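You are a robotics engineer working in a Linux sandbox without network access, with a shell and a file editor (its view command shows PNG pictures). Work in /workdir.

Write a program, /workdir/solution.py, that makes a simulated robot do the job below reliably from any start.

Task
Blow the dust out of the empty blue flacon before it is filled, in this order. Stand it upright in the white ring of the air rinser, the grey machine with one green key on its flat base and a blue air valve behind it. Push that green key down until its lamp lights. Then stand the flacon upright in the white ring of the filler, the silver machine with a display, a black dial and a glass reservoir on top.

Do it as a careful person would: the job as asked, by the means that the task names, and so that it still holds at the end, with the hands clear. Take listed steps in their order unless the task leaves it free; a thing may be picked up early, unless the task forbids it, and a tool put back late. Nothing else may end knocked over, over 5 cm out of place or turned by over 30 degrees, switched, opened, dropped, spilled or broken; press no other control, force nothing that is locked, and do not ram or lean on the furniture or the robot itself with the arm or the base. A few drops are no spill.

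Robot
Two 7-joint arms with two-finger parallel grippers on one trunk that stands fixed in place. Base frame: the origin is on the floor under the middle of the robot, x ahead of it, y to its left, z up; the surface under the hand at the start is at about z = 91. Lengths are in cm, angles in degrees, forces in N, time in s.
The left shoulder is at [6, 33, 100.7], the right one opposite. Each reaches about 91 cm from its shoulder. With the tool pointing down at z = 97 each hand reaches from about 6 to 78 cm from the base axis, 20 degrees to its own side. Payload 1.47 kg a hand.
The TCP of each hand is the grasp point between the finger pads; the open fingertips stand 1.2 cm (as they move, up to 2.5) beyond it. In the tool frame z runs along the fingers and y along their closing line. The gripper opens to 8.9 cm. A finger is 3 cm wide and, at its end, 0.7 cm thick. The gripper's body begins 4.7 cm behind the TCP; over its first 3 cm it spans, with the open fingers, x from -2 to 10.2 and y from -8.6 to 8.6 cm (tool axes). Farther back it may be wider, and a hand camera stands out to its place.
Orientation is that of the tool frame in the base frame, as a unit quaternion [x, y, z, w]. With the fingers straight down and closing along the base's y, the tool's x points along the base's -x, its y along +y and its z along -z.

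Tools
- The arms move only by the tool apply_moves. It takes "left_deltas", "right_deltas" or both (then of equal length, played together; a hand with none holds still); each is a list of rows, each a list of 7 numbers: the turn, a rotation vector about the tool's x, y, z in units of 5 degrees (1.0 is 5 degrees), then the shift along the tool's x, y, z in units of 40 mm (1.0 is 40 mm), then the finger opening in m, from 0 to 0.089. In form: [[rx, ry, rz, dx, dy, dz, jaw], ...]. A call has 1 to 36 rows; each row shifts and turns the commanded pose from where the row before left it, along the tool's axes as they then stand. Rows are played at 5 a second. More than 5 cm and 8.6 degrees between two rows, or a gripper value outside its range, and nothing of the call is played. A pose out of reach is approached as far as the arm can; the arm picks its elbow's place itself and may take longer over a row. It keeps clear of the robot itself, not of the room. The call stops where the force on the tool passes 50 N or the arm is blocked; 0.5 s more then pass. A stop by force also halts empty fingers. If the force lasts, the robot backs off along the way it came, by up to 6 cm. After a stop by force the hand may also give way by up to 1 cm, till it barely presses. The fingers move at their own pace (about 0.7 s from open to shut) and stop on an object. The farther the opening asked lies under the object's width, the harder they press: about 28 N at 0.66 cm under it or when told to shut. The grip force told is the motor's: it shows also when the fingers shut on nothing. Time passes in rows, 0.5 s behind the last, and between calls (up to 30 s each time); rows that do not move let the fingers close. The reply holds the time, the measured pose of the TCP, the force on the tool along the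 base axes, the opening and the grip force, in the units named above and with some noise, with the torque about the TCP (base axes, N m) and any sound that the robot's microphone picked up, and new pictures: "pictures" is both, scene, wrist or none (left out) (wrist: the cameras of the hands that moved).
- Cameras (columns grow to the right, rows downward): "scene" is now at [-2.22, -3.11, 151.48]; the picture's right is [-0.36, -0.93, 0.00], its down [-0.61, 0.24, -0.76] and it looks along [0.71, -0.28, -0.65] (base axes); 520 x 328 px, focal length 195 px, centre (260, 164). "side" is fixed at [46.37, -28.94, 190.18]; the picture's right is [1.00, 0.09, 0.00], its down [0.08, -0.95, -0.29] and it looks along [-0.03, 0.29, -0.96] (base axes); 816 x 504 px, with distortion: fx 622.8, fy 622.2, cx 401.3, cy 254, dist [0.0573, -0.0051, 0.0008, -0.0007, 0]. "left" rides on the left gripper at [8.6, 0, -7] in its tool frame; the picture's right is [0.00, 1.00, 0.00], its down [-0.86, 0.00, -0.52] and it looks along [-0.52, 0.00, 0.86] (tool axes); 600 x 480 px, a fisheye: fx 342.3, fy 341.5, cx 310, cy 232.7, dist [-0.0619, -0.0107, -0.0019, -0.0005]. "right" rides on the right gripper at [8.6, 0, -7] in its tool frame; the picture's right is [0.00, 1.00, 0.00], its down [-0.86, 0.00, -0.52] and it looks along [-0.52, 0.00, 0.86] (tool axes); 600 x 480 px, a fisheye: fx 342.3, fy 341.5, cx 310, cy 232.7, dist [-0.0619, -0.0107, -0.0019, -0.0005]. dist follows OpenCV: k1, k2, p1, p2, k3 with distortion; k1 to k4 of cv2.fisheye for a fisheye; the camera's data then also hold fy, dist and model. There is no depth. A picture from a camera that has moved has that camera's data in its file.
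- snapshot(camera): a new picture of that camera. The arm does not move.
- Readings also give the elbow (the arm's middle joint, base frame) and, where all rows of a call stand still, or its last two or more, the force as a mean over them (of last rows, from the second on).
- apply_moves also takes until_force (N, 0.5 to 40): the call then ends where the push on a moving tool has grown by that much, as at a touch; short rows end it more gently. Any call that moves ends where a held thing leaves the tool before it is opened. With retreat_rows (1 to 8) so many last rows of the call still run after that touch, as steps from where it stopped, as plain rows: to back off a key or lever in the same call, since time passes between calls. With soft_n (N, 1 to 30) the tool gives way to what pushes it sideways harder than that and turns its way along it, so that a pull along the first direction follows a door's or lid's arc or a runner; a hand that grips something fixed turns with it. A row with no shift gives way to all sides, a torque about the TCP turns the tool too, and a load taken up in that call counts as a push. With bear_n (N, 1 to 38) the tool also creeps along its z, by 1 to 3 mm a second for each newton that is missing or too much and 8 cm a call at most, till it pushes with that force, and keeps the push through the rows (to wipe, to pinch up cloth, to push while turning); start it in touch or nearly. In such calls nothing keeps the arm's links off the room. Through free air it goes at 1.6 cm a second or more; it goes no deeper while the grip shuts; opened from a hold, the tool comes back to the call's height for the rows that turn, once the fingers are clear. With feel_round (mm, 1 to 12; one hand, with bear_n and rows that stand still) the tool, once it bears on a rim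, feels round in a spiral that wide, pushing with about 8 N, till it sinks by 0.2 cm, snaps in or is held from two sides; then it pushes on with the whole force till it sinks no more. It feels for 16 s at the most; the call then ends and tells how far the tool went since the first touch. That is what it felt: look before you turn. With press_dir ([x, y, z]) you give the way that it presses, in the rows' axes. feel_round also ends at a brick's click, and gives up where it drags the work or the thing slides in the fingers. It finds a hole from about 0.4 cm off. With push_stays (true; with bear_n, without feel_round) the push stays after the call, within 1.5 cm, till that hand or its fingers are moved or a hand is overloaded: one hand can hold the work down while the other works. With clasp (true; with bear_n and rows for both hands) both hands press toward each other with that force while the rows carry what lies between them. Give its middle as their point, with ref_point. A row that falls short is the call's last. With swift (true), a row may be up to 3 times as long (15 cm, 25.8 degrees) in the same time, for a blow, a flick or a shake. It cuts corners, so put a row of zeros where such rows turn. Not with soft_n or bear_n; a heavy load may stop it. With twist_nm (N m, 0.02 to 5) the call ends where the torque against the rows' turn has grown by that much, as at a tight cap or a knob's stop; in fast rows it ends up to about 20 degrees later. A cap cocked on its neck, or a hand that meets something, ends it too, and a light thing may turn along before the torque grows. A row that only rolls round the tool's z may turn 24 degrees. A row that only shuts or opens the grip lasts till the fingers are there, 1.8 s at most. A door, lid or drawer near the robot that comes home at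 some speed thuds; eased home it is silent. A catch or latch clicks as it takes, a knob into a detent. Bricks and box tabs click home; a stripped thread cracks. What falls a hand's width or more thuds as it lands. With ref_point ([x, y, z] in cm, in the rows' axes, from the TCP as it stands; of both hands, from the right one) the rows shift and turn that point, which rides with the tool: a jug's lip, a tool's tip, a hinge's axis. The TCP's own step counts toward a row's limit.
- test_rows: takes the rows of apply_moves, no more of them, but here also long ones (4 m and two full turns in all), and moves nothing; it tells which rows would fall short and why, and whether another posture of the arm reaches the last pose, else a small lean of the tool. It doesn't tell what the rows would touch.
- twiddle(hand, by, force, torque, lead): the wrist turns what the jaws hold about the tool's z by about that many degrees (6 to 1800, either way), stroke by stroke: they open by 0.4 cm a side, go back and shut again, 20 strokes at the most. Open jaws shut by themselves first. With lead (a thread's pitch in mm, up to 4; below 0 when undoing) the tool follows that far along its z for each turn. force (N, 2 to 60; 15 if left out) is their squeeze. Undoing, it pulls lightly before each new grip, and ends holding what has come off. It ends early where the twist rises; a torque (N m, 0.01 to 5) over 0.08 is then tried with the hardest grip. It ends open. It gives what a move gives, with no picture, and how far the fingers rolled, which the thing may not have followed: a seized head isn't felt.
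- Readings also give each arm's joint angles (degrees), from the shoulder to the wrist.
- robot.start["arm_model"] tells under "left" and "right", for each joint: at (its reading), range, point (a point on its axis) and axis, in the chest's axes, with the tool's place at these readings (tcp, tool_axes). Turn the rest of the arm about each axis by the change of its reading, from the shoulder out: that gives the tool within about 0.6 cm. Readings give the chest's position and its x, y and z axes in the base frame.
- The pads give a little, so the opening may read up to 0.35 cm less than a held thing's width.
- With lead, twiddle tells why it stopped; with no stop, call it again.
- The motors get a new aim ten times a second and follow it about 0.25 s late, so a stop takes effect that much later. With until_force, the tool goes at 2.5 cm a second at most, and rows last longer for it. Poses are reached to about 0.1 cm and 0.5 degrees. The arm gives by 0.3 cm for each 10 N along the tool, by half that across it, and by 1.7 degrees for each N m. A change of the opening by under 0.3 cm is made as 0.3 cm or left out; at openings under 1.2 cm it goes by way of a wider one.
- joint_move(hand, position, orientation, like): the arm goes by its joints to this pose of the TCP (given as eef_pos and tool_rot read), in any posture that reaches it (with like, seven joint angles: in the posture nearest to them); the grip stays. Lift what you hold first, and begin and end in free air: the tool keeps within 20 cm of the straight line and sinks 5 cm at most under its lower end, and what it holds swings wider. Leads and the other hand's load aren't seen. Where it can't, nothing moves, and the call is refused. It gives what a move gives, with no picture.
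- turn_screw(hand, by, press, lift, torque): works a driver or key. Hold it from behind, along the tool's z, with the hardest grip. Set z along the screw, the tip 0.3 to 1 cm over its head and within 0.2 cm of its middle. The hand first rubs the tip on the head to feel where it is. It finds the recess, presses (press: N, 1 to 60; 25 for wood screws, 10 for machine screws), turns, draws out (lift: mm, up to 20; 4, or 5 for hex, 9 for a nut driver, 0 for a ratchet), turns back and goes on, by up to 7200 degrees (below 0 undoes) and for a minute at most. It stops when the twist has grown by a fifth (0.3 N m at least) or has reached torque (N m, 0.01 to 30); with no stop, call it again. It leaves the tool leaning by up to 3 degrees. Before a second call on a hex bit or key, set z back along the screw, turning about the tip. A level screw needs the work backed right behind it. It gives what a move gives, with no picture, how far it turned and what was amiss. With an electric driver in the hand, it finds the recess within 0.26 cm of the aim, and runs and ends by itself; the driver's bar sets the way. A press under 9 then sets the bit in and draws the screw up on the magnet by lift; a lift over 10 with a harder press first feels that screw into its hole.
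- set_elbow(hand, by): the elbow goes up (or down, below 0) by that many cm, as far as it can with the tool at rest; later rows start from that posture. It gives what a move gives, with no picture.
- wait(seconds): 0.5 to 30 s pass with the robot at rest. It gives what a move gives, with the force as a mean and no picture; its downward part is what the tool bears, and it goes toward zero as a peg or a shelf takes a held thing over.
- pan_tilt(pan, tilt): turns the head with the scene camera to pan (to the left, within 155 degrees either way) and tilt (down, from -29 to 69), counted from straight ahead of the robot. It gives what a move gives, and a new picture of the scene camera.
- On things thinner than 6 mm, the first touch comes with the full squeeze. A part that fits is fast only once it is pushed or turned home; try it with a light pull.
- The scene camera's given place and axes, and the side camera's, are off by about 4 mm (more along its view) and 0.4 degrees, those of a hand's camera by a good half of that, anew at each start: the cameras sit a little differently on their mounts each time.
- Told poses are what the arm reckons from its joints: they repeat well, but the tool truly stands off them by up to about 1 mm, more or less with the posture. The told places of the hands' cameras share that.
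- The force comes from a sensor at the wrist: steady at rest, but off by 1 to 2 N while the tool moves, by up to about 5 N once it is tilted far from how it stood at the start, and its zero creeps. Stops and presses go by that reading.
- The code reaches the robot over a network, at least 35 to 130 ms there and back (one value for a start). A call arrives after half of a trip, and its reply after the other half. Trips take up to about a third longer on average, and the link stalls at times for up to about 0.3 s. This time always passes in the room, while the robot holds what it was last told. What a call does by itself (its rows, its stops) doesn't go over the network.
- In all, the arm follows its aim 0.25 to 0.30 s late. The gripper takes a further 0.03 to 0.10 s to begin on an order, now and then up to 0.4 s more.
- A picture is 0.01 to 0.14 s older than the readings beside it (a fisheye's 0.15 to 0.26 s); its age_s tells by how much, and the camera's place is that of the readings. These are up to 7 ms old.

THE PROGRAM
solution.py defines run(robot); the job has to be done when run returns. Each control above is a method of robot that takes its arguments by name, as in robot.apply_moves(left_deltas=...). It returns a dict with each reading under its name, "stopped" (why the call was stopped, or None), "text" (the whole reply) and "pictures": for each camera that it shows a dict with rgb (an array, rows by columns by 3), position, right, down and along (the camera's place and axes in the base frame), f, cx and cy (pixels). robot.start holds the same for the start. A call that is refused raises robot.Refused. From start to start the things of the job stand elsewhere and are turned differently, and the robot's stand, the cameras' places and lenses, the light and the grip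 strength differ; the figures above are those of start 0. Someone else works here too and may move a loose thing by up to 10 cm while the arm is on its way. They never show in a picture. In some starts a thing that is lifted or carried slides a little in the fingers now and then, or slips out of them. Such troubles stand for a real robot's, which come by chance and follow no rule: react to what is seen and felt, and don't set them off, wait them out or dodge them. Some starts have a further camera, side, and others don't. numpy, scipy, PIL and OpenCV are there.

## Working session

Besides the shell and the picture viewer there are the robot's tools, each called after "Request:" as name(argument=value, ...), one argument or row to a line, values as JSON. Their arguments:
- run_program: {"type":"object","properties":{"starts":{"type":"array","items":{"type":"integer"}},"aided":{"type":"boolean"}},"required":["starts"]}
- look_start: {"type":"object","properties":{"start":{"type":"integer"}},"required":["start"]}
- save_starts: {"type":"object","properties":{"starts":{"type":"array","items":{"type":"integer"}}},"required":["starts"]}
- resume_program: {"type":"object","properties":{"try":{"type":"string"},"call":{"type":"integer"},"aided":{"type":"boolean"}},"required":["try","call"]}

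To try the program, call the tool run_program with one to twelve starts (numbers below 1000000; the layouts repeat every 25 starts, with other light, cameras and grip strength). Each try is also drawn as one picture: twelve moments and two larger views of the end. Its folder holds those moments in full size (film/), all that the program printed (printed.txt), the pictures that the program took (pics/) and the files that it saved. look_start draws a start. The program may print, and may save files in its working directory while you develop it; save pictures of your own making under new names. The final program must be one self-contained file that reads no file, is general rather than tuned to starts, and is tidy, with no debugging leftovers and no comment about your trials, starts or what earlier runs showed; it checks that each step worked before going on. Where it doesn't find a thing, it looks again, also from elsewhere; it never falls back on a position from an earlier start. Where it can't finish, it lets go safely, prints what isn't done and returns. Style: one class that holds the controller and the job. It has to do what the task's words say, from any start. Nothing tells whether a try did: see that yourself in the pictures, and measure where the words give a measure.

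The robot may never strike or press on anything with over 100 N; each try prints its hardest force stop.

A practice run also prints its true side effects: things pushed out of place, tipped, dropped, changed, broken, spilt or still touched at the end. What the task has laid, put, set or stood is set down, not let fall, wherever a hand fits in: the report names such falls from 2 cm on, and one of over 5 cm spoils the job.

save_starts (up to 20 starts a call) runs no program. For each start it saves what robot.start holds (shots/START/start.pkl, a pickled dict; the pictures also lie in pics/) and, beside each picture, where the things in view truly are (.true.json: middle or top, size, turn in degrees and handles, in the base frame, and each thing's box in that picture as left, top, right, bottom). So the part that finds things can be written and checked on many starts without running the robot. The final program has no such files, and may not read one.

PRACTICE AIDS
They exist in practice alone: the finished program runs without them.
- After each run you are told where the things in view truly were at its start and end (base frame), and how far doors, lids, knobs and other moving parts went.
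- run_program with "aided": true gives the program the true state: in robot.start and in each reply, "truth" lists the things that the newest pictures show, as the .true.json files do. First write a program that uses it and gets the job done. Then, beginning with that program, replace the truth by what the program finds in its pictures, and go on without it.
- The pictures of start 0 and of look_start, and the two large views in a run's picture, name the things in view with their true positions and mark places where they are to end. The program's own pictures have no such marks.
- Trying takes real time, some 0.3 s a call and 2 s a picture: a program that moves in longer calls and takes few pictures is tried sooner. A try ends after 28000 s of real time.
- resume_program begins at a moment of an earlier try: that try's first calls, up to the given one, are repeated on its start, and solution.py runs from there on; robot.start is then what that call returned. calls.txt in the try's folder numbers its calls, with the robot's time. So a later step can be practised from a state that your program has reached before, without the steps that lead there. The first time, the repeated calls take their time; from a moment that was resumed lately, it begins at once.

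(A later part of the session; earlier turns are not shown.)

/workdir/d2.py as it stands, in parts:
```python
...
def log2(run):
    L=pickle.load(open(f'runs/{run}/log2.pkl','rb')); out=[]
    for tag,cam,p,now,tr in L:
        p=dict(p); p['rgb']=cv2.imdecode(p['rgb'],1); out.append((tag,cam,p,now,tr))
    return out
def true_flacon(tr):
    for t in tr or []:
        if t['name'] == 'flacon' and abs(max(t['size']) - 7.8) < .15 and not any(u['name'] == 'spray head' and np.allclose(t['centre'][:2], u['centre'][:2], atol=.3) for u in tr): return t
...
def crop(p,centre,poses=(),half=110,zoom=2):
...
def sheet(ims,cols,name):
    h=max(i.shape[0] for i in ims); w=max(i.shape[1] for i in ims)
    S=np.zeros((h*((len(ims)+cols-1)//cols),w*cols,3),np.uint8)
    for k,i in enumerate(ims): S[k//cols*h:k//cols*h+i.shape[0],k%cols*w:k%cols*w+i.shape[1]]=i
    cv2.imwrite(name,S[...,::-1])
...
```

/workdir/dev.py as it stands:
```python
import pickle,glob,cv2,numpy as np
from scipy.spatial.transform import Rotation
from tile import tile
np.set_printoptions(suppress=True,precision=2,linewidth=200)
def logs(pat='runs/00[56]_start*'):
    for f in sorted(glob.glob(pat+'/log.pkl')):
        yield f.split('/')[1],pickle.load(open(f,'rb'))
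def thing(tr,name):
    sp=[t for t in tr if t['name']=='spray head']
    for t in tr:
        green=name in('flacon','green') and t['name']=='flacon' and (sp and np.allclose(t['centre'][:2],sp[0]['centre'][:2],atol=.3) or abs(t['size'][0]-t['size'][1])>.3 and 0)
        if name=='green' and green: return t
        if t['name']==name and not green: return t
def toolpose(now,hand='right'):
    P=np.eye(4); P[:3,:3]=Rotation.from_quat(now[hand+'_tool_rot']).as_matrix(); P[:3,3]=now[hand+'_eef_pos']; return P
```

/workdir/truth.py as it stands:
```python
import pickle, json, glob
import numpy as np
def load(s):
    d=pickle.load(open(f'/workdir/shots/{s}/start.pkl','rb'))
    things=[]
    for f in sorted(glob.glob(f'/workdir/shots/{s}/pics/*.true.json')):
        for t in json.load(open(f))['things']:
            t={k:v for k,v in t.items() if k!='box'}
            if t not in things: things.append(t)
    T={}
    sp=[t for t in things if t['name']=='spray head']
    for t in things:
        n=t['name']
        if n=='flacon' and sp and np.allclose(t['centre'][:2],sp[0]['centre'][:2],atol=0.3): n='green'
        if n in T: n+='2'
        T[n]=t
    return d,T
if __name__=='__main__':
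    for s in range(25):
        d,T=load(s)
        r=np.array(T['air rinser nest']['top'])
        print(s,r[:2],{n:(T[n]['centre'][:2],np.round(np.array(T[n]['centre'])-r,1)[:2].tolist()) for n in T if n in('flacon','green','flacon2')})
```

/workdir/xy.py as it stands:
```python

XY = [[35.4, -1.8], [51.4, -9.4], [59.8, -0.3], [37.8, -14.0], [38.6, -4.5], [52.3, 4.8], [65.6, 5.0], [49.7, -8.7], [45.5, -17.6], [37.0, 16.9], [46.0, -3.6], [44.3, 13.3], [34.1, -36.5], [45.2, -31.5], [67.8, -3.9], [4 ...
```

Request:
run_program(
  starts=[37,38,39,40],
)

```text
start 37: the program ran to its end; ended at 136 s after 98 calls; force stops 0; side effects: none; picture: runs/019_start37/film.png
truly, at the start (base frame, cm): flacon middle [34.1, -36.5, 94.9], turned -145.0 degrees; air rinser nest top [52.0, 18.0, 93.0], turned -90.0 degrees; blow key of the air rinser middle [46.5, 11.4, 93.4], slid to -0.0 (shut 0.0, open 0.3); filler nest top [52.0, -23.0, 93.0], turned -90.0 degrees; air valve of the air rinser middle [65.8, 18.0, 113.5], turned to 90.0 degrees (shut 0.0, open 90.0); power switch of the flacon filler middle [51.6, -41.0, 105.9], turned to -0.0 degrees (shut 0.0, open 50.0); dose dial of the flacon filler middle [47.9, -32.8, 97.2], turned to 0.0 degrees (shut 0.0, open 120.0); polishing cloth middle [32.7, 34.3, 91.1], its own corners [[41.0, 25.4, 91.1], [41.5, 42.1, 91.2], [24.8, 42.8, 91.1], [24.3, 26.1, 91.2]], 100% lying open; fill key of the flacon filler middle [48.6, -40.5, 95.8], slid to -0.0 (shut 0.0, open 0.3)
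truly, at the end (base frame, cm): flacon middle [52.1, -23.0, 96.9], turned -114.0 degrees; air rinser nest top [52.0, 18.0, 93.0], turned -90.0 degrees; blow key of the air rinser middle [46.5, 11.4, 93.4], slid to -0.0 (shut 0.0, open 0.3); filler nest top [52.0, -23.0, 93.0], turned -90.0 degrees; polishing cloth middle [32.7, 34.3, 91.1], its own corners [[41.0, 25.4, 91.1], [41.5, 42.1, 91.2], [24.8, 42.8, 91.1], [24.3, 26.1, 91.2]], 100% lying open; dose dial of the flacon filler middle [47.9, -32.8, 97.2], turned to 0.0 degrees (shut 0.0, open 120.0); power switch of the flacon filler middle [51.6, -41.0, 105.9], turned to -0.0 degrees (shut 0.0, open 50.0); fill key of the flacon filler middle [48.6, -40.5, 95.8], slid to -0.0 (shut 0.0, open 0.3); air valve of the air rinser middle [65.8, 18.0, 113.5], turned to 90.0 degrees (shut 0.0, open 90.0)
truly, parts that move: blow key of the air rinser slides from 0 (shut) to 3 (open) mm: -0 at the start, -0 to 3 on the way, -0 at the end; air valve of the air rinser turns from 0 (shut) to 90 (open) degrees: 90 at the start, 90 to 90 on the way, 90 at the end; power switch of the flacon filler turns from 0 (shut) to 50 (open) degrees: -0 at the start, -0 to -0 on the way, -0 at the end; dose dial of the flacon filler turns from 0 (shut) to 120 (open) degrees: 0 at the start, 0 to 0 on the way, 0 at the end; fill key of the flacon filler slides from 0 (shut) to 3 (open) mm: -0 at the start, -0 to -0 on the way, -0 at the end; top left bottling bench drawer slides from 0 (shut) to 475 (open) mm: 0 at the start, 0 to 0 on the way, 0 at the end; second left bottling bench drawer slides from 0 (shut) to 475 (open) mm: 0 at the start, 0 to 0 on the way, 0 at the end; pump switch of the vacuum tester turns from 0 (shut) to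 50 (open) degrees: -0 at the start, -0 to -0 on the way, -0 at the end
Setback: the flacon is not where it was.
Done: the flacon is blown out and stands in the filler's ring.

start 38: the program ran to its end; ended at 117 s after 88 calls; force stops 0; side effects: none; picture: runs/019_start38/film.png
truly, at the start (base frame, cm): flacon middle [45.2, -31.5, 94.9], turned 148.0 degrees; air rinser nest top [62.0, 18.0, 93.0], turned -90.0 degrees; blow key of the air rinser middle [56.5, 11.4, 93.4], slid to -0.0 (shut 0.0, open 0.3); filler nest top [62.0, -23.0, 93.0], turned -90.0 degrees; dose dial of the flacon filler middle [57.9, -32.8, 97.2], turned to 0.0 degrees (shut 0.0, open 120.0); power switch of the flacon filler middle [61.6, -41.0, 105.9], turned to -0.0 degrees (shut 0.0, open 50.0); fill key of the flacon filler middle [58.6, -40.5, 95.8], slid to -0.0 (shut 0.0, open 0.3)
truly, at the end (base frame, cm): flacon middle [62.1, -23.0, 96.9], turned -163.0 degrees; air rinser nest top [62.0, 18.0, 93.0], turned -90.0 degrees; blow key of the air rinser middle [56.5, 11.4, 93.4], slid to -0.0 (shut 0.0, open 0.3); filler nest top [62.0, -23.0, 93.0], turned -90.0 degrees; polishing cloth middle [42.7, 34.3, 91.1], its own corners [[51.0, 25.4, 91.1], [51.5, 42.1, 91.2], [34.8, 42.8, 91.1], [34.3, 26.1, 91.2]], 100% lying open; dose dial of the flacon filler middle [57.9, -32.8, 97.2], turned to 0.0 degrees (shut 0.0, open 120.0); power switch of the flacon filler middle [61.6, -41.0, 105.9], turned to -0.0 degrees (shut 0.0, open 50.0)
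truly, parts that move: blow key of the air rinser slides from 0 (shut) to 3 (open) mm: -0 at the start, -0 to 3 on the way, -0 at the end; dose dial of the flacon filler turns from 0 (shut) to 120 (open) degrees: 0 at the start, 0 to 0 on the way, 0 at the end; power switch of the flacon filler turns from 0 (shut) to 50 (open) degrees: -0 at the start, -0 to -0 on the way, -0 at the end; fill key of the flacon filler slides from 0 (shut) to 3 (open) mm: -0 at the start, -0 to -0 on the way, -0 at the end; air valve of the air rinser turns from 0 (shut) to 90 (open) degrees: 90 at the start, 90 to 90 on the way, 90 at the end; top left bottling bench drawer slides from 0 (shut) to 475 (open) mm: 0 at the start, 0 to 0 on the way, 0 at the end; second left bottling bench drawer slides from 0 (shut) to 475 (open) mm: 0 at the start, 0 to 0 on the way, 0 at the end; pump switch of the vacuum tester turns from 0 (shut) to 50 (open) degrees: -0 at the start, -0 to -0 on the way, -0 at the end
Done: the flacon is blown out and stands in the filler's ring.

start 39: the program ran to its end; ended at 122 s after 92 calls; force stops 0; side effects: none; picture: runs/019_start39/film.png
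truly, at the start (base frame, cm): flacon middle [67.8, -3.9, 94.9], turned 90.0 degrees; air rinser nest top [67.0, 18.0, 93.0], turned -90.0 degrees; blow key of the air rinser middle [61.5, 11.4, 93.4], slid to -0.0 (shut 0.0, open 0.3); filler nest top [67.0, -23.0, 93.0], turned -90.0 degrees; polishing cloth middle [47.7, 34.2, 91.1], its own corners [[56.0, 25.4, 91.1], [56.6, 42.1, 91.2], [39.9, 42.8, 91.1], [39.3, 26.1, 91.2]], 100% lying open
truly, at the end (base frame, cm): flacon middle [66.9, -23.0, 96.9], turned 93.0 degrees; air rinser nest top [67.0, 18.0, 93.0], turned -90.0 degrees; blow key of the air rinser middle [61.5, 11.4, 93.4], slid to -0.0 (shut 0.0, open 0.3); filler nest top [67.0, -23.0, 93.0], turned -90.0 degrees; polishing cloth middle [47.7, 34.2, 91.1], its own corners [[56.0, 25.4, 91.1], [56.6, 42.1, 91.2], [39.9, 42.8, 91.1], [39.3, 26.1, 91.2]], 100% lying open; dose dial of the flacon filler middle [62.9, -32.8, 97.2], turned to 0.0 degrees (shut 0.0, open 120.0)
truly, parts that move: blow key of the air rinser slides from 0 (shut) to 3 (open) mm: -0 at the start, -0 to 3 on the way, -0 at the end; dose dial of the flacon filler turns from 0 (shut) to 120 (open) degrees: 0 at the start, 0 to 0 on the way, 0 at the end; air valve of the air rinser turns from 0 (shut) to 90 (open) degrees: 90 at the start, 90 to 90 on the way, 90 at the end; top left bottling bench drawer slides from 0 (shut) to 475 (open) mm: 0 at the start, 0 to 0 on the way, 0 at the end; second left bottling bench drawer slides from 0 (shut) to 475 (open) mm: 0 at the start, 0 to 0 on the way, 0 at the end; power switch of the flacon filler turns from 0 (shut) to 50 (open) degrees: -0 at the start, -0 to -0 on the way, -0 at the end; fill key of the flacon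 filler slides from 0 (shut) to 3 (open) mm: -0 at the start, -0 to -0 on the way, -0 at the end
Done: the flacon is blown out and stands in the filler's ring.

start 40: the program ran to its end; ended at 126 s after 88 calls; force stops 0; side effects: none; picture: runs/019_start40/film.png
truly, at the start (base frame, cm): flacon middle [43.0, -15.9, 94.9], turned 53.0 degrees; air rinser nest top [57.0, 28.0, 93.0], turned -90.0 degrees; blow key of the air rinser middle [51.5, 21.4, 93.4], slid to -0.0 (shut 0.0, open 0.3); filler nest top [57.0, -13.0, 93.0], turned -90.0 degrees; dose dial of the flacon filler middle [52.9, -22.8, 97.2], turned to 0.0 degrees (shut 0.0, open 120.0); power switch of the flacon filler middle [56.6, -31.0, 105.9], turned to -0.0 degrees (shut 0.0, open 50.0); fill key of the flacon filler middle [53.6, -30.5, 95.8], slid to -0.0 (shut 0.0, open 0.3); air valve of the air rinser middle [70.8, 28.0, 113.5], turned to 90.0 degrees (shut 0.0, open 90.0); polishing cloth middle [37.7, 44.2, 91.1], its own corners [[46.0, 35.4, 91.1], [46.6, 52.1, 91.2], [29.9, 52.8, 91.1], [29.3, 36.1, 91.2]], 100% lying open
truly, at the end (base frame, cm): flacon middle [57.1, -12.9, 96.9], turned 76.0 degrees; air rinser nest top [57.0, 28.0, 93.0], turned -90.0 degrees; blow key of the air rinser middle [51.5, 21.4, 93.4], slid to -0.0 (shut 0.0, open 0.3); filler nest top [57.0, -13.0, 93.0], turned -90.0 degrees; dose dial of the flacon filler middle [52.9, -22.8, 97.2], turned to 0.0 degrees (shut 0.0, open 120.0); power switch of the flacon filler middle [56.6, -31.0, 105.9], turned to -0.0 degrees (shut 0.0, open 50.0); polishing cloth middle [37.7, 44.2, 91.1], its own corners [[46.0, 35.4, 91.1], [46.6, 52.1, 91.2], [29.9, 52.8, 91.1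], [29.3, 36.1, 91.2]], 100% lying open; fill key of the flacon filler middle [53.6, -30.5, 95.8], slid to -0.0 (shut 0.0, open 0.3)
truly, parts that move: blow key of the air rinser slides from 0 (shut) to 3 (open) mm: -0 at the start, -0 to 3 on the way, -0 at the end; dose dial of the flacon filler turns from 0 (shut) to 120 (open) degrees: 0 at the start, 0 to 0 on the way, 0 at the end; power switch of the flacon filler turns from 0 (shut) to 50 (open) degrees: -0 at the start, -0 to -0 on the way, -0 at the end; fill key of the flacon filler slides from 0 (shut) to 3 (open) mm: -0 at the start, -0 to -0 on the way, -0 at the end; air valve of the air rinser turns from 0 (shut) to 90 (open) degrees: 90 at the start, 90 to 90 on the way, 90 at the end; top left bottling bench drawer slides from 0 (shut) to 475 (open) mm: 0 at the start, 0 to 0 on the way, 0 at the end; second left bottling bench drawer slides from 0 (shut) to 475 (open) mm: 0 at the start, 0 to 0 on the way, 0 at the end; pump switch of the vacuum tester turns from 0 (shut) to 50 (open) degrees: -0 at the start, -0 to -0 on the way, -0 at the end
Done: the flacon is blown out and stands in the filler's ring.
```

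View /workdir/runs/019_start37/film.png

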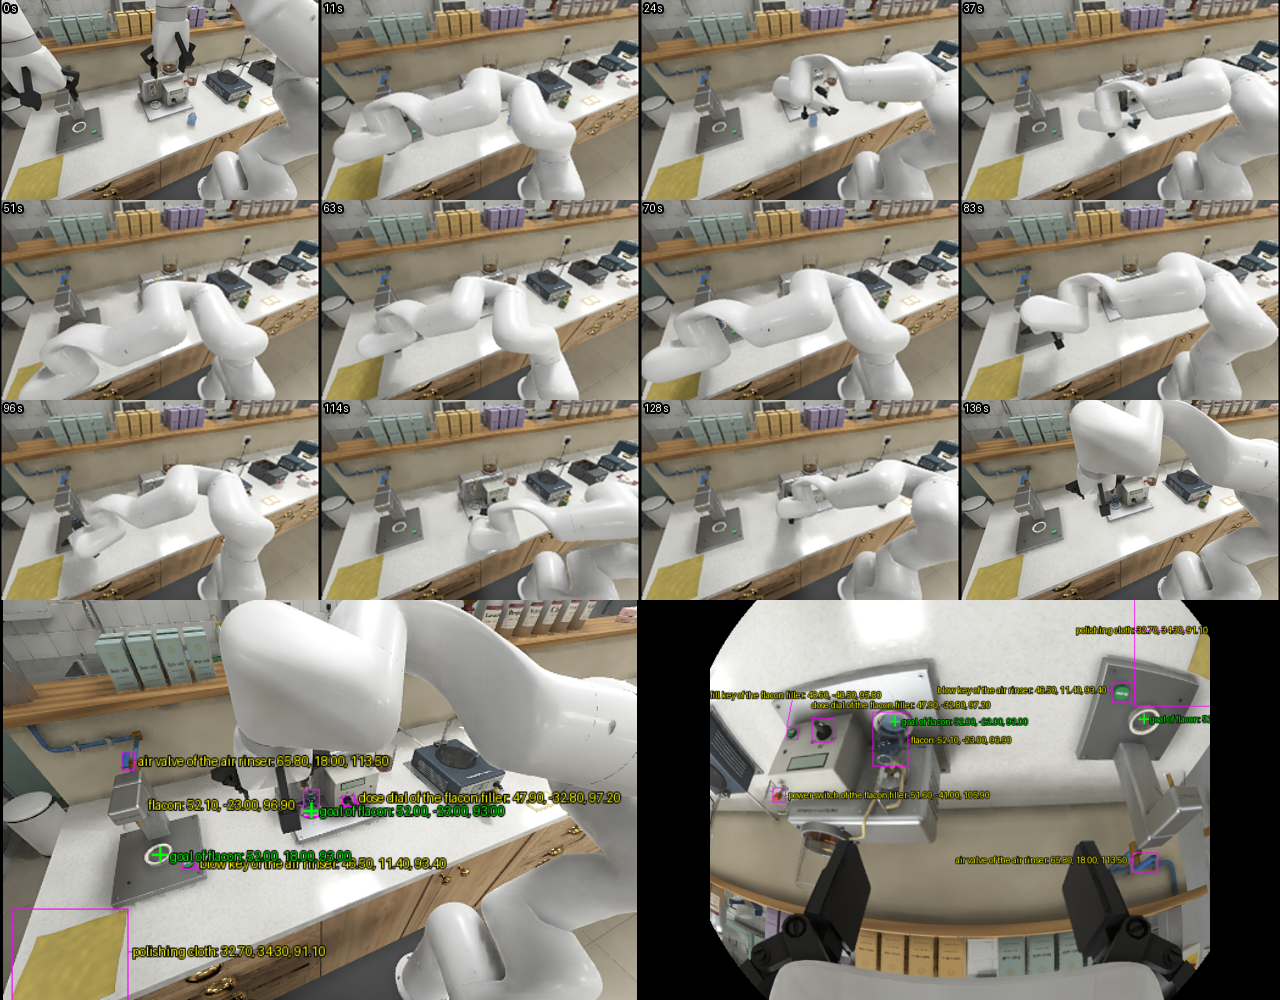

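```bash
cd /workdir && cmp main.py solution.py && cp main.py main_v7.py && cat build.sh && cat wrap.py && ls
```

```text
#!/bin/sh
cd /workdir; (cat main.py xy.py; echo "SCEN = ${1:-{\}}"; cat wrap.py) > solution.py; python -c "import solution"


# ---- development logging ----
import pickle, sys, time, traceback
np.set_printoptions(suppress=True, precision=2, linewidth=200)
LOG = []
_fit = fit_outline
SCORES = []
def fit_outline(*a, **k):
    r = _fit(*a, **k); SCORES.append(r[1]); return r
_glow = glow
def glow(*a):
    r = _glow(*a); print('   glow %.3f' % r); return r
_fm = find_machine
def find_machine(picture, name, seat):
    r = _fm(picture, name, seat)
    if sys._getframe(1).f_code.co_name == 'blow': print('   key facing', r is not None and round(bearing(r[:3, 0]), 1))
    return r
def hl(p):
    h = bearing(p[:3, 1]) - 90; return int(round((h + 180) % 360 - 180)), int(round(np.degrees(np.arctan2(p[:3, 2] @ direction(h), -p[2, 2]))))
def true_flacon(tr):
    for t in tr or []:
        if t['name'] == 'flacon' and t['centre'][1] > -60 and not any(u['name'] == 'spray head' and np.allclose(t['centre'][:2], u['centre'][:2], atol=.3) for u in tr): return t
def scenario(robot):
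    t = true_flacon(robot.start.get('truth'))
    if not t or not SCEN: return []
    k = int(np.argmin(np.linalg.norm(np.array(XY) - t['centre'][:2], axis=1))); print('scenario', k, SCEN.get(k)); return list(SCEN.get(k, []))
class Dev(Job):
    truth = None
    def take(self, *kinds):
        if self.todo and self.todo[0][0] in kinds: print('INJECT', self.todo[0]); return self.todo.pop(0)
    def stand_in(self, name):
        e = self.take('tip')
        if e:
            self.survey(); f = self.foot(); self.set_jaw(SHUT); d = direction(e[1]); h = (e[1] + 90) % 180 - 90
            P = lambda a, z: frame(f + a * d + z * UP, h * .5, 175)
            self.go(P(-5, 16)); self.move(P(-5, 9.2), P(e[2], 9.2), step=1.0); self.move(P(e[2], 16))
            raise RuntimeError('injected')
        Job.stand_in(self, name)
    def seat(self, name):
        e = self.take('low ' + name)
        if e:
            self.aim = shifted(self.aim, -e[1] * UP); self.aim, goal = shifted(self.aim, e[1] * UP), self.aim; self.try_move(goal, step=.3)
        e = self.take(name)
        if e:
            seat, h = self.machines[name][:3, 3], self.ring_headings[name]
            self.bring(seat - e[1] * direction(0) + PASS_HEIGHTS[name] * UP + (e[3] if len(e) > 3 else 0) * direction(90), h, step=.7)
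            self.set_jaw(.05)
            if e[2]: self.try_move(shifted(self.aim, e[2] * direction(h)), step=.5, until_force=4)
            self.holds = []; raise RuntimeError('injected')
        Job.seat(self, name)
    def look(self, camera=None):
        camera = camera or self.hand
        r = self.robot.snapshot(camera=camera); self.truth = r.get('truth'); SCORES.clear()
        tag = sys._getframe(1).f_code.co_name
        p = dict(r['pictures'][camera]); p['rgb'] = cv2.imencode('.png', p['rgb'])[1]
        LOG.append((tag, camera, p, {k: v for k, v in self.now.items() if k not in ('pictures', 'truth', 'text', 'arm_model')}, self.truth))
        return develop(r['pictures'][camera])
    def play(self, rows, **o):
        ok = Job.play(self, rows, **o)
        heard = [l for l in self.now['text'].split('\n') if 'heard' in l]
        if not ok or heard: print('   stop', str(self.now['stopped'])[:60], self.now[self.hand + '_ft_force'], heard)
        return ok
    def fit_flacon(self, picture, guesses):
        SCORES.clear(); r = Job.fit_flacon(self, picture, guesses); t = true_flacon(self.truth)
        R = frame([0, 0, 0], self.heading())[:3, :3]
        s = '%3d %5.1f %-16s q%.2f op%.2f' % (len(LOG) - 1, self.now['time_s'], LOG[-1][0], max(SCORES, default=0), self.now[self.hand + '_opening'])
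        if r is not None: s += ' at %s rel %s ax %s' % (r[:3, 3], (r[:3, 3] - self.pose(self.hand)[:3, 3]) @ R, np.degrees(r[:3, 2] @ R)[:2].round(1) if tilt(r) < 7 else 'TILT %.0f to %.0f' % (tilt(r), bearing(r[:3, 2])))
        else: s += ' None'
        if t: s += ' err %s tilt %s' % ((place(r, 3.9 * UP) - t['centre']) @ R if r is not None else t['centre'], t['tilt'])
        print(s); return r
    def measure_ring(self, name, heading):
        try: Job.measure_ring(self, name, heading)
        finally:
            m = self.machines.get(name); t = [t for t in self.truth or [] if t['name'].endswith(name + ' nest')]
            print('ring', name, self.hand, round(heading), 'q%.2f' % SCORES[-1], m is not None and (m[:3, 3], round(bearing(m[:3, 0]), 1)), t and m is not None and (m[:3, 3] - t[0]['top']) @ frame([0, 0, 0], heading)[:3, :3])
    def choose(self, routes, openings, blocks, d=0.0):
        who = sys._getframe(1).f_code.co_name; keep = []
        def reh(*a): keep.append(Job.rehearse(self, *a)); return keep[-1]
        self.rehearse = reh
        try: k = Job.choose(self, routes, openings, blocks, d)
        except RuntimeError: print('   no way', who, keep[0][0].max()); raise
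        finally: del self.rehearse
        room, strain, travel = (v[k] for v in keep[0])
        if who != 'go' or k or room < .8 or strain > .7: print('   %s #%d/%d room %.1f strain %.1f travel %.1f' % (who, k, len(routes), room, strain, travel), *([hl(routes[k][2]), hl(routes[k][-1])] if who == 'set_upright' and len(routes[k]) > 2 else []))
        return k
def run(robot):
    keep = sys.stdout; sys.stdout = open('out.txt', 'w', buffering=1); LOG.clear()
    job = Dev(robot); job.todo = scenario(robot)
    try: job.run()
    except Exception: traceback.print_exc(file=sys.stdout)
    finally:
        pickle.dump(LOG, open('log2.pkl', 'wb')); sys.stdout.close(); sys.stdout = keep
        print(*[l.strip()[:110] for l in open('out.txt') if l.startswith(('Setback', 'Done', 'Not done', 'Traceback'))], 'time', job.now['time_s'], sep='\n')
aided.py
bias.pkl
bias2.pkl
blue1.py
brief.py
build.sh
core.py
d2.py
dev.py
devbase.py
ex1.py
ex2.py
g1.py
geo.py
kin.py
l1.py
m1.py
main.py
main_v1.py
main_v2.py
main_v3.py
main_v4.py
main_v5.py
main_v6.py
main_v7.py
mont.py
o.py
pics
prof.py
r1.py
rings.pkl
runs
shots
show.py
solution.py
start0
stats.py
study.py
summ.py
t1.py
t2.py
t20.py
t21.py
t22.py
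t23.py
t24.py
t25.py
t26.py
t27.py
t28.py
t29.py
t3.py
t30.py
t31.py
t32.py
t33.py
t4.py
t40.py
t41.py
t42.py
t43.py
t44.py
t45.py
t46.py
t47.py
t48.py
t49.py
t5.py
t6.py
t7.py
t8.py
tile.py
truth.py
v
v.png
v40.png
v45.png
v46.png
vision.py
wrap.py
xy.py
```

```bash
cd /workdir && ./build.sh "{9:[('rinser',9.8,0),('filler',3.5,0)], 23:[('rinser',10.5,0),('filler',1.0,0)]}" && tail -3 solution.py | cut -c1-100
```

```text
    finally:
        pickle.dump(LOG, open('log2.pkl', 'wb')); sys.stdout.close(); sys.stdout = keep
        print(*[l.strip()[:110] for l in open('out.txt') if l.startswith(('Setback', 'Done', 'Not do
```

Request:
run_program(
  starts=[9,23],
  aided=true,
)

```text
start 9: the program ran to its end; ended at 321 s after 167 calls; force stops 0; side effects: none; picture: runs/020_start9/film.png
truly, at the start (base frame, cm): flacon middle [37.0, 16.9, 94.9], turned 62.0 degrees; air rinser nest top [57.0, 18.0, 93.0], turned -90.0 degrees; blow key of the air rinser middle [51.5, 11.4, 93.4], slid to -0.0 (shut 0.0, open 0.3); filler nest top [57.0, -23.0, 93.0], turned -90.0 degrees; polishing cloth middle [37.7, 34.3, 91.1], its own corners [[46.0, 25.4, 91.1], [46.5, 42.1, 91.2], [29.8, 42.8, 91.1], [29.3, 26.1, 91.2]], 100% lying open; air valve of the air rinser middle [70.8, 18.0, 113.5], turned to 90.0 degrees (shut 0.0, open 90.0)
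truly, at the end (base frame, cm): flacon middle [57.1, -23.0, 96.9], turned -2.0 degrees; air rinser nest top [57.0, 18.0, 93.0], turned -90.0 degrees; blow key of the air rinser middle [51.5, 11.4, 93.4], slid to -0.0 (shut 0.0, open 0.3); filler nest top [57.0, -23.0, 93.0], turned -90.0 degrees; polishing cloth middle [37.7, 34.3, 91.1], its own corners [[46.0, 25.4, 91.1], [46.5, 42.1, 91.2], [29.8, 42.8, 91.1], [29.3, 26.1, 91.2]], 100% lying open; dose dial of the flacon filler middle [52.9, -32.8, 97.2], turned to 0.0 degrees (shut 0.0, open 120.0); power switch of the flacon filler middle [56.6, -41.0, 105.9], turned to -0.0 degrees (shut 0.0, open 50.0); fill key of the flacon filler middle [53.6, -40.5, 95.8], slid to -0.0 (shut 0.0, open 0.3)
truly, parts that move: blow key of the air rinser slides from 0 (shut) to 3 (open) mm: -0 at the start, -0 to 3 on the way, -0 at the end; air valve of the air rinser turns from 0 (shut) to 90 (open) degrees: 90 at the start, 90 to 90 on the way, 90 at the end; dose dial of the flacon filler turns from 0 (shut) to 120 (open) degrees: 0 at the start, 0 to 0 on the way, 0 at the end; power switch of the flacon filler turns from 0 (shut) to 50 (open) degrees: -0 at the start, -0 to -0 on the way, -0 at the end; fill key of the flacon filler slides from 0 (shut) to 3 (open) mm: -0 at the start, -0 to -0 on the way, -0 at the end; top left bottling bench drawer slides from 0 (shut) to 475 (open) mm: 0 at the start, 0 to 0 on the way, 0 at the end; second left bottling bench drawer slides from 0 (shut) to 475 (open) mm: 0 at the start, 0 to 0 on the way, 0 at the end
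Setback: injected.
Setback: injected.
Done: the flacon is blown out and stands in the filler's ring.
time
321.4

start 23: the program ran to its end; ended at 236 s after 141 calls; force stops 0; side effects: none; picture: runs/020_start23/film.png
truly, at the start (base frame, cm): flacon middle [55.6, 8.0, 94.9], turned -8.0 degrees; air rinser nest top [77.0, 18.0, 93.0], turned -90.0 degrees; blow key of the air rinser middle [71.5, 11.4, 93.4], slid to -0.0 (shut 0.0, open 0.3); filler nest top [77.0, -23.0, 93.0], turned -90.0 degrees; polishing cloth middle [57.7, 34.2, 91.1], its own corners [[66.0, 25.4, 91.1], [66.6, 42.1, 91.2], [49.9, 42.8, 91.1], [49.3, 26.1, 91.2]], 100% lying open
truly, at the end (base frame, cm): flacon middle [77.5, -23.0, 97.3], turned 12.0 degrees; air rinser nest top [77.0, 18.0, 93.0], turned -90.0 degrees; blow key of the air rinser middle [71.5, 11.4, 93.4], slid to -0.0 (shut 0.0, open 0.3); filler nest top [77.0, -23.0, 93.0], turned -90.0 degrees
truly, parts that move: blow key of the air rinser slides from 0 (shut) to 3 (open) mm: -0 at the start, -0 to 3 on the way, -0 at the end; air valve of the air rinser turns from 0 (shut) to 90 (open) degrees: 90 at the start, 90 to 90 on the way, 90 at the end; top left bottling bench drawer slides from 0 (shut) to 475 (open) mm: 0 at the start, 0 to 0 on the way, 0 at the end; second left bottling bench drawer slides from 0 (shut) to 475 (open) mm: 0 at the start, 0 to 0 on the way, 0 at the end; dose dial of the flacon filler turns from 0 (shut) to 120 (open) degrees: 0 at the start, 0 to 0 on the way, 0 at the end; fill key of the flacon filler slides from 0 (shut) to 3 (open) mm: -0 at the start, -0 to -0 on the way, -0 at the end; power switch of the flacon filler turns from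 0 (shut) to 50 (open) degrees: -0 at the start, -0 to -0 on the way, -0 at the end
Setback: injected.
Setback: the flacon is no longer in the rinser's ring.
Setback: injected.
Done: the flacon is blown out and stands in the filler's ring.
time
235.9
```

```bash
cd /workdir && cp main.py solution.py && ls runs/020_start23 && cat runs/020_start23/out.txt | cut -c1-210 | tail -75
```

```text
calls.txt
film
film.png
log2.pkl
out.txt
pics
printed.txt
solution.py
  4  21.8 measure_standing q0.79 op8.87 at [55.47  7.54 91.02] rel [ 2.73 -0.   -9.5 ] ax [0.4 0.1] err [-0.02 -0.46  0.02] tilt 0
  5  23.7 measure_standing q0.77 op8.87 at [55.51  7.56 91.01] rel [ 1.93 -0.02 -7.01] ax [0.1 0.1] err [-0.01 -0.44  0.01] tilt 0
  6  25.5 measure_standing q0.71 op8.87 at [55.48  7.56 90.95] rel [ 1.13 -0.09 -5.05] ax [0.6 0. ] err [ 0.   -0.46 -0.05] tilt 0
  8  27.0 measure_hold     q0.64 op4.39 at [55.55  7.22 90.97] rel [ 1.27 -0.41 -5.06] ax [0.5 0.1] err [ 0.06 -0.47 -0.03] tilt 0
  9  29.3 measure_hold     q0.67 op4.39 at [55.46  7.18 94.6 ] rel [ 1.25 -0.38 -5.07] ax [ 0.7 -0. ] err [ 0.08 -0.42 -0.  ] tilt 0
 10  32.2 measure_hold     q0.63 op4.35 at [63.54 17.24 94.5 ] rel [ 1.17 -0.41 -5.12] ax [0.7 0.1] err [ 0.01 -0.47 -0.  ] tilt 1
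 11  34.8 measure_hold     q0.63 op4.35 at [70.92 17.4  94.56] rel [ 1.28 -0.42 -5.11] ax [0.2 0.1] err [ 0.04 -0.54 -0.04] tilt 1
INJECT ('rinser', 10.5, 0)
Setback: injected.
 12  47.4 survey           q0.69 op8.87 at [62.58  9.89 93.07] rel [ 26.84  22.25 -28.88] ax TILT 84 to 178 err [-0.88 -1.25  0.39] tilt 92
   set_upright #2/7 room 11.1 strain 0.0 travel 1.8
 13  51.0 hover            q0.69 op8.87 at [63.84 10.02 93.14] rel [ 16.27   1.76 -12.79] ax TILT 94 to 172 err [ 0.49 -0.52 -0.22] tilt 92
   set_upright #17/338 room 0.4 strain 0.5 travel 8.3 (172, -37) (0, 57)
 14  62.3 hover            q0.50 op8.87 at [63.78 10.04 93.14] rel [-9.74  0.08 -7.3 ] ax TILT 94 to 172 err [-0.31  0.6  -0.2 ] tilt 92
   stop stopped in row 25 (right hand): the force on the tool change [-0.2, -1.0, 0.6] []
 15 106.2 survey           q0.80 op8.87 at [59.81 -3.76 90.88] rel [ 25.26   8.57 -31.07] ax [-0.6 -0. ] err [-0.16 -0.77 -0.12] tilt 0
   plan #8/19 room 0.9 strain 0.9 travel 5.3
 16 110.1 hover            q0.75 op8.87 at [59.92 -3.6  91.04] rel [  8.42   0.27 -14.92] ax [-0.4 -0.1] err [ 0.   -0.61  0.04] tilt 0
 17 113.8 measure_standing q0.78 op8.87 at [59.88 -3.55 91.02] rel [  3.74   0.11 -11.95] ax [-0.2 -0. ] err [-0.04 -0.56  0.02] tilt 0
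 18 115.8 measure_standing q0.78 op8.87 at [59.82 -3.49 91.  ] rel [ 2.72  0.06 -9.45] ax [0.6 0.2] err [-0.05 -0.51 -0.  ] tilt 0
 19 117.8 measure_standing q0.77 op8.87 at [59.86 -3.52 90.96] rel [ 1.98  0.01 -7.05] ax [-0.2  0.2] err [-0.06 -0.53 -0.04] tilt 0
 20 119.6 measure_standing q0.75 op8.87 at [59.85 -3.49 90.97] rel [ 1.26  0.04 -5.03] ax [ 0.6 -0.1] err [-0.02 -0.51 -0.03] tilt 0
 22 121.1 measure_hold     q0.67 op4.22 at [59.73 -3.9  90.96] rel [ 1.21 -0.4  -5.08] ax [ 1.4 -0.2] err [-0.   -0.44 -0.04] tilt 0
 23 123.5 measure_hold     q0.65 op4.22 at [59.82 -3.95 94.57] rel [ 1.47 -0.39 -5.06] ax [-0.5  0.3] err [ 0.06 -0.43 -0.03] tilt 1
 24 127.3 measure_hold     q0.65 op4.22 at [63.47 17.34 94.53] rel [ 1.29 -0.42 -5.09] ax [1.9 0.4] err [ 0.03 -0.43 -0.08] tilt 1
 25 130.0 measure_hold     q0.64 op4.22 at [70.85 17.38 94.56] rel [ 1.37 -0.45 -5.05] ax [0.9 0.5] err [ 0.02 -0.51 -0.04] tilt 1
 26 132.0 measure_hold     q0.61 op4.22 at [73.17 17.39 94.6 ] rel [ 1.42 -0.42 -5.09] ax [-0.1  0.3] err [-0.02 -0.51 -0.1 ] tilt 1
 27 134.0 measure_hold     q0.60 op4.11 at [75.55 17.61 94.52] rel [ 1.5  -0.41 -5.07] ax [ 0.3 -0.1] err [ 0.02 -0.43 -0.08] tilt 1
 28 135.9 measure_hold     q0.59 op4.11 at [77.32 17.59 94.6 ] rel [ 1.64 -0.35 -5.1 ] ax [-2.2 -0.2] err [ 0.04 -0.42 -0.1 ] tilt 2
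   stop stopped in row 16 (right hand): the force on the tool change [-0.5, -1.0, 1.3] []
 29 139.8 measure_hold     q0.65 op4.11 at [77.26 17.51 93.05] rel [ 1.6  -0.39 -4.99] ax [-0.5 -0.3] err [ 0.07 -0.48  0.05] tilt 2
 30 144.6 stands_in        q0.66 op8.87 at [77.16 17.41 93.  ] rel [ 11.22  -0.21 -13.02] ax [-0.1  0.2] err [-0.03 -0.5   0.  ] tilt 0
   blow #2/4 room 1.3 strain 0.2 travel 1.3
   key facing -0.2
 32 148.4 stands_in        q0.41 op0.00 None err [77.0, 17.9, 96.9] tilt 0
 33 148.4 stands_in        q0.40 op0.00 None err [77.0, 17.9, 96.9] tilt 0
Setback: the flacon is no longer in the rinser's ring.
 34 157.0 survey           q0.48 op8.87 None err [77.0, 17.9, 96.9] tilt 0
 35 157.0 survey           q0.56 op8.87 at [75.68 17.73 92.67] rel [ 40.14  31.33 -29.11] ax [-2.2 -0. ] err [-1.45 -0.29 -0.33] tilt 0
   plan #11/19 room 0.9 strain 0.7 travel 7.9
   go #1/6 room 6.3 strain 0.0 travel 3.7
 36 162.1 hover            q0.68 op8.87 at [77.58 17.54 92.91] rel [ 11.59  -0.19 -13.  ] ax [-4.1 -0.5] err [ 0.14 -0.57 -0.1 ] tilt 0
 37 162.1 stands_in        q0.65 op8.87 at [77.16 17.44 92.98] rel [ 11.16  -0.15 -12.93] ax [-0.5 -0.3] err [-0.04 -0.51 -0.02] tilt 0
   blow #0/4 room 1.3 strain 0.1 travel 0.7
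   key facing -0.6
 39 166.7 stands_in        q0.70 op0.00 at [77.15 17.28 92.95] rel [10.3   4.66 -8.66] ax [-0.6  0.5] err [-0.06 -0.6  -0.05] tilt 0
   glow 0.000
   stop None [-0.9, -1.2, 5.4] ['heard: click']
   glow 0.135
 42 175.2 stands_in        q0.71 op0.00 at [77.09 17.51 92.94] rel [10.45  4.71 -8.78] ax [-0.6  0. ] err [-0.06 -0.4  -0.06] tilt 0
   plan #78/133 room 0.9 strain 0.9 travel 7.6
ring filler right -19 q0.69 (array([ 76.92, -23.5 ,  92.87]), np.float64(0.6)) [ 0.09 -0.5  -0.13]
   plan #11/19 room 0.9 strain 0.9 travel 6.3
 44 185.2 hover            q0.68 op8.87 at [77.57 17.49 92.97] rel [ 11.58  -0.2  -13.01] ax [-3.7  0.4] err [ 0.14 -0.56 -0.04] tilt 0
 45 188.1 measure_standing q0.74 op7.00 at [77.06 17.38 92.98] rel [ 9.59 -0.14 -9.  ] ax [2.1 0.1] err [ 0.02 -0.5  -0.02] tilt 0
 46 190.3 measure_standing q0.69 op7.00 at [77.13 17.44 92.99] rel [ 8.15 -0.09 -5.82] ax [ 0.5 -0.4] err [ 0.   -0.5  -0.01] tilt 0
 47 192.6 measure_standing q0.69 op7.00 at [77.28 17.6  92.98] rel [ 4.82 -0.03 -5.49] ax [ 0.1 -1. ] err [ 0.17 -0.45 -0.02] tilt 0
 48 194.9 measure_standing q0.65 op7.00 at [77.33 17.55 92.96] rel [ 1.32 -0.11 -5.08] ax [-0.3 -0.4] err [ 0.17 -0.46 -0.04] tilt 0
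 50 196.8 measure_hold     q0.68 op4.11 at [77.23 17.35 93.04] rel [ 1.16 -0.35 -5.03] ax [ 1. -1.] err [ 0.07 -0.44  0.04] tilt 1
 51 198.8 measure_hold     q0.54 op4.15 at [77.84 17.45 94.12] rel [ 1.75 -0.35 -5.36] ax [-0.2 -0.1] err [ 0.63 -0.4   0.22] tilt 3
 52 200.0 measure_hold     q0.60 op4.11 at [76.85 17.2  94.08] rel [ 1.29 -0.43 -5.56] ax [1.4 0.5] err [ 0.2  -0.43  0.08] tilt 2
 53 201.1 measure_hold     q0.64 op4.11 at [77.18 17.38 94.26] rel [ 1.3  -0.53 -5.66] ax [-0.8  1.3] err [ 0.03 -0.49 -0.04] tilt 3
 54 204.3 measure_hold     q0.60 op4.11 at [63.08 17.23 94.36] rel [ 1.3  -0.52 -5.64] ax [-0.  2.] err [ 0.1  -0.41 -0.04] tilt 3
 55 210.6 measure_hold     q0.58 op4.11 at [ 63.44 -23.63  94.3 ] rel [ 1.32 -0.54 -5.69] ax [0.3 1.8] err [ 0.17 -0.49 -0.1 ] tilt 2
 56 213.2 measure_hold     q0.58 op4.08 at [ 70.82 -23.58  93.84] rel [ 1.48 -0.45 -5.88] ax [-4.7  1.2] err [-0.01 -0.43 -0.08] tilt 3
 56 213.2 measure_hold     q0.58 op4.08 at [ 70.87 -23.6   93.86] rel [ 1.53 -0.45 -5.86] ax [-5.3  1.3] err [-0.   -0.42 -0.06] tilt 3
 57 215.1 measure_hold     q0.59 op4.08 at [ 70.51 -23.47  93.97] rel [ 0.86 -0.42 -6.01] ax [1.7 1.5] err [ 0.   -0.44 -0.04] tilt 2
INJECT ('filler', 1.0, 0)
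Setback: injected.
   go #1/6 room 1.6 strain 0.0 travel 2.9
 58 227.8 survey           q0.53 op8.87 at [ 77.92 -24.01  92.94] rel [ 44.94 -10.06 -28.86] ax [0.5 2.6] err [ 0.54 -0.8  -0.47] tilt 16
   plan #7/19 room 0.8 strain 0.0 travel 6.9
 59 231.8 hover            q0.59 op8.87 at [ 77.43 -23.94  93.13] rel [ 11.71  -0.23 -12.86] ax TILT 9 to 22 err [ 0.7  -0.51 -0.31] tilt 16
 60 231.8 stands_in        q0.51 op8.87 at [ 76.88 -23.81  93.12] rel [ 11.14  -0.29 -12.87] ax [1.4 5.9] err [-0.21 -0.57 -0.3 ] tilt 16
Done: the flacon is blown out and stands in the filler's ring.
```

```bash
cd /workdir && cat d2.py && cat stats.py
```

```text
from dev import *
import main
from main import *
from truth import load
class Fake: pass
def job(s=0):
    r=Fake(); r.start=load(s)[0]; j=Job(r); j.hand='right'; return j
def log2(run):
    L=pickle.load(open(f'runs/{run}/log2.pkl','rb')); out=[]
    for tag,cam,p,now,tr in L:
        p=dict(p); p['rgb']=cv2.imdecode(p['rgb'],1); out.append((tag,cam,p,now,tr))
    return out
def true_flacon(tr):
    for t in tr or []:
        if t['name'] == 'flacon' and abs(max(t['size']) - 7.8) < .15 and not any(u['name'] == 'spray head' and np.allclose(t['centre'][:2], u['centre'][:2], atol=.3) for u in tr): return t
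def proj(p,points):
    x, y, z = ((points - p["position"]) @ p[axis] for axis in ("right", "down", "along"))
    radius = np.hypot(x, y) + 1e-9; angle = np.arctan2(radius, z); scale = lens(p, angle) / radius
    return np.stack([p["cx"] - 0.5 + p["f"] * scale * x, p["cy"] - 0.5 + p.get("fy", p["f"]) * scale * y],-1)
def crop(p,centre,poses=(),half=110,zoom=2):
    c=proj(p,np.array(centre)); x0,y0=int(c[0]-half),int(c[1]-half)
    M=np.float32([[zoom,0,-zoom*x0+ (zoom-1)/2],[0,zoom,-zoom*y0+(zoom-1)/2]])
    im=cv2.warpAffine(p['rgb'],M,(2*half*zoom,2*half*zoom),flags=cv2.INTER_CUBIC)
    for pose,col,*o in poses:
        if pose is None: continue
        pts,_=(o[0] if o else flacon_outline)(place(np.linalg.inv(pose),p['position']))
        for u in proj(p,place(pose,pts))[::2]:
            v=M@[*u,1]; cv2.circle(im,(int(round(v[0])),int(round(v[1]))),1,col,-1)
    return im
def sheet(ims,cols,name):
    h=max(i.shape[0] for i in ims); w=max(i.shape[1] for i in ims)
    S=np.zeros((h*((len(ims)+cols-1)//cols),w*cols,3),np.uint8)
    for k,i in enumerate(ims): S[k//cols*h:k//cols*h+i.shape[0],k%cols*w:k%cols*w+i.shape[1]]=i
    cv2.imwrite(name,S[...,::-1])
def heading_of(now,hand): return bearing(toolpose(now,hand)[:3,1])-90
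def state(run,k,hand=None):
    """A Job in the state of look k of a logged run, with true machines."""
    tag,cam,p,now,tr=log2(run)[k]; s=int(run.split('start')[1])%25; T=load(s)[1]
    j=job(s); j.hand=hand or cam; j.now={**j.now,**now}; j.aim=j.pose(j.hand)
    j.machines={'rinser':frame(T['air rinser nest']['top']),'filler':frame(T['filler nest']['top'])}
    t=true_flacon(tr); j.flacon=frame(np.array(t['centre'])-3.9*UP) if t else None
    return j
def explain(j,route,openings,blocks):
    rec=[]; orig=j.clearance
    def cl(joints,opening,bl):
        c,r=j.spheres(j.hand,joints,opening); per=[orig(joints,opening,bl[i:i+1])[0] for i in range(len(bl))]; b=int(np.argmin(per))
        B=bl[b]; d=np.abs(c[0]-B[:3])-B[3:6]; g=np.linalg.norm(np.maximum(d,0),axis=1)+np.minimum(d.max(1),0)-r
        rec.append((min(per),b,int(np.argmin(g)),j.chain(j.hand,joints)[0][0],np.degrees(joints[0]),c[0,0])); return orig(joints,opening,bl)
    j.clearance=cl; res=j.rehearse([route],openings,blocks); del j.clearance
    w=min(rec,key=lambda r:r[0]); print('room %.1f'%res[0][0],'strain %.1f'%res[1][0],'worst %.1f block'%w[0],w[1],blocks[w[1]][:6],'sphere',w[2],'tcp',w[3],'joints',w[4].round(),'elbow',w[5]); return rec
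def catch(j,f,*a):
    got=[]
    def ch(routes,openings,blocks): got.append((routes,openings,blocks)); return 0
    j.choose=ch
    try: f(*a)
    finally: del j.choose
    return got[0]
def catch(j,f,*a):
    got=[]
    class Stop(Exception): pass
    def ch(routes,openings,blocks,d=0): got.append((routes,openings,blocks)); j.draw=d; raise Stop
    j.choose=ch
    try: f(*a)
    except Stop: pass
    finally: del j.choose
    return got[0]
def hl(p):
    h=bearing(p[:3,1])-90; return int(round((h+180)%360-180)),int(round(np.degrees(np.arctan2(p[:3,2]@direction(h),-p[2,2]))))
import sys,re,glob,numpy as np
for f in sorted(glob.glob(f'runs/{sys.argv[1]}_start*/out.txt'),key=lambda s:int(re.search(r'start(\d+)',s)[1])):
    T=open(f).read(); q={}
    for m in re.finditer(r'^ *\d+ +[\d.]+ (\w+) +q([\d.]+) op[\d.]+ at',T,re.M): q.setdefault(m[1].replace('measure_',''),[]).append(float(m[2]))
    rel=[float(m[1]) for m in re.finditer(r'measure_hold.*rel \[ *\S+ +\S+ +(\S+) *\]',T)]
    room=[float(x) for x in re.findall(r'room (-?[\d.]+)',T)]; strain=[float(x) for x in re.findall(r'strain (-?[\d.]+)',T)]
    print(re.search(r'start(\d+)',f)[1],' '.join('%s %.2f'%(k[:6],min(v)) for k,v in q.items()),'ring',re.findall(r'ring \w+ \w+ \S+ q([\d.]+)',T),'glow',re.findall(r'glow ([\d.]+)',T),'hold %.1f..%.1f'%(max(rel),min(rel)),'room %.1f str %.1f'%(min(room),max(strain)),'None',T.count(' None err'),'stops',len(re.findall('stop stopped',T)), set(re.findall(r'heard: ([\w ]+)',T)))
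```

```bash
cd /workdir && cat > t50.py <<'E'
from d2 import *
L=log2('020_start23')
ims=[]
for k in (58,59,60,32,37,44):
    tag,cam,p,now,tr=L[k]; t=true_flacon(tr); print(k,t)
    ims.append(crop(p,t['centre'],half=70,zoom=3))
sheet(ims,3,'v50.png')
E
python t50.py
```

```text
58 {'name': 'flacon', 'centre': [77.5, -23.0, 97.3], 'size': [4.4, 4.4, 7.8], 'yaw': 12.0, 'tilt': 16, 'foot_top_z': [92.8, 101.7]}
59 {'name': 'flacon', 'centre': [77.5, -23.0, 97.3], 'size': [4.4, 4.4, 7.8], 'yaw': 12.0, 'tilt': 16, 'foot_top_z': [92.8, 101.7]}
60 {'name': 'flacon', 'centre': [77.5, -23.0, 97.3], 'size': [4.4, 4.4, 7.8], 'yaw': 12.0, 'tilt': 16, 'foot_top_z': [92.8, 101.7]}
32 {'name': 'flacon', 'centre': [77.0, 17.9, 96.9], 'size': [4.4, 4.4, 7.8], 'yaw': 46.0, 'tilt': 0, 'foot_top_z': [93.0, 100.8]}
37 {'name': 'flacon', 'centre': [77.0, 17.9, 96.9], 'size': [4.4, 4.4, 7.8], 'yaw': 46.0, 'tilt': 0, 'foot_top_z': [93.0, 100.8]}
44 {'name': 'flacon', 'centre': [77.0, 17.9, 96.9], 'size': [4.4, 4.4, 7.8], 'yaw': 46.0, 'tilt': 0, 'foot_top_z': [93.0, 100.8]}
```

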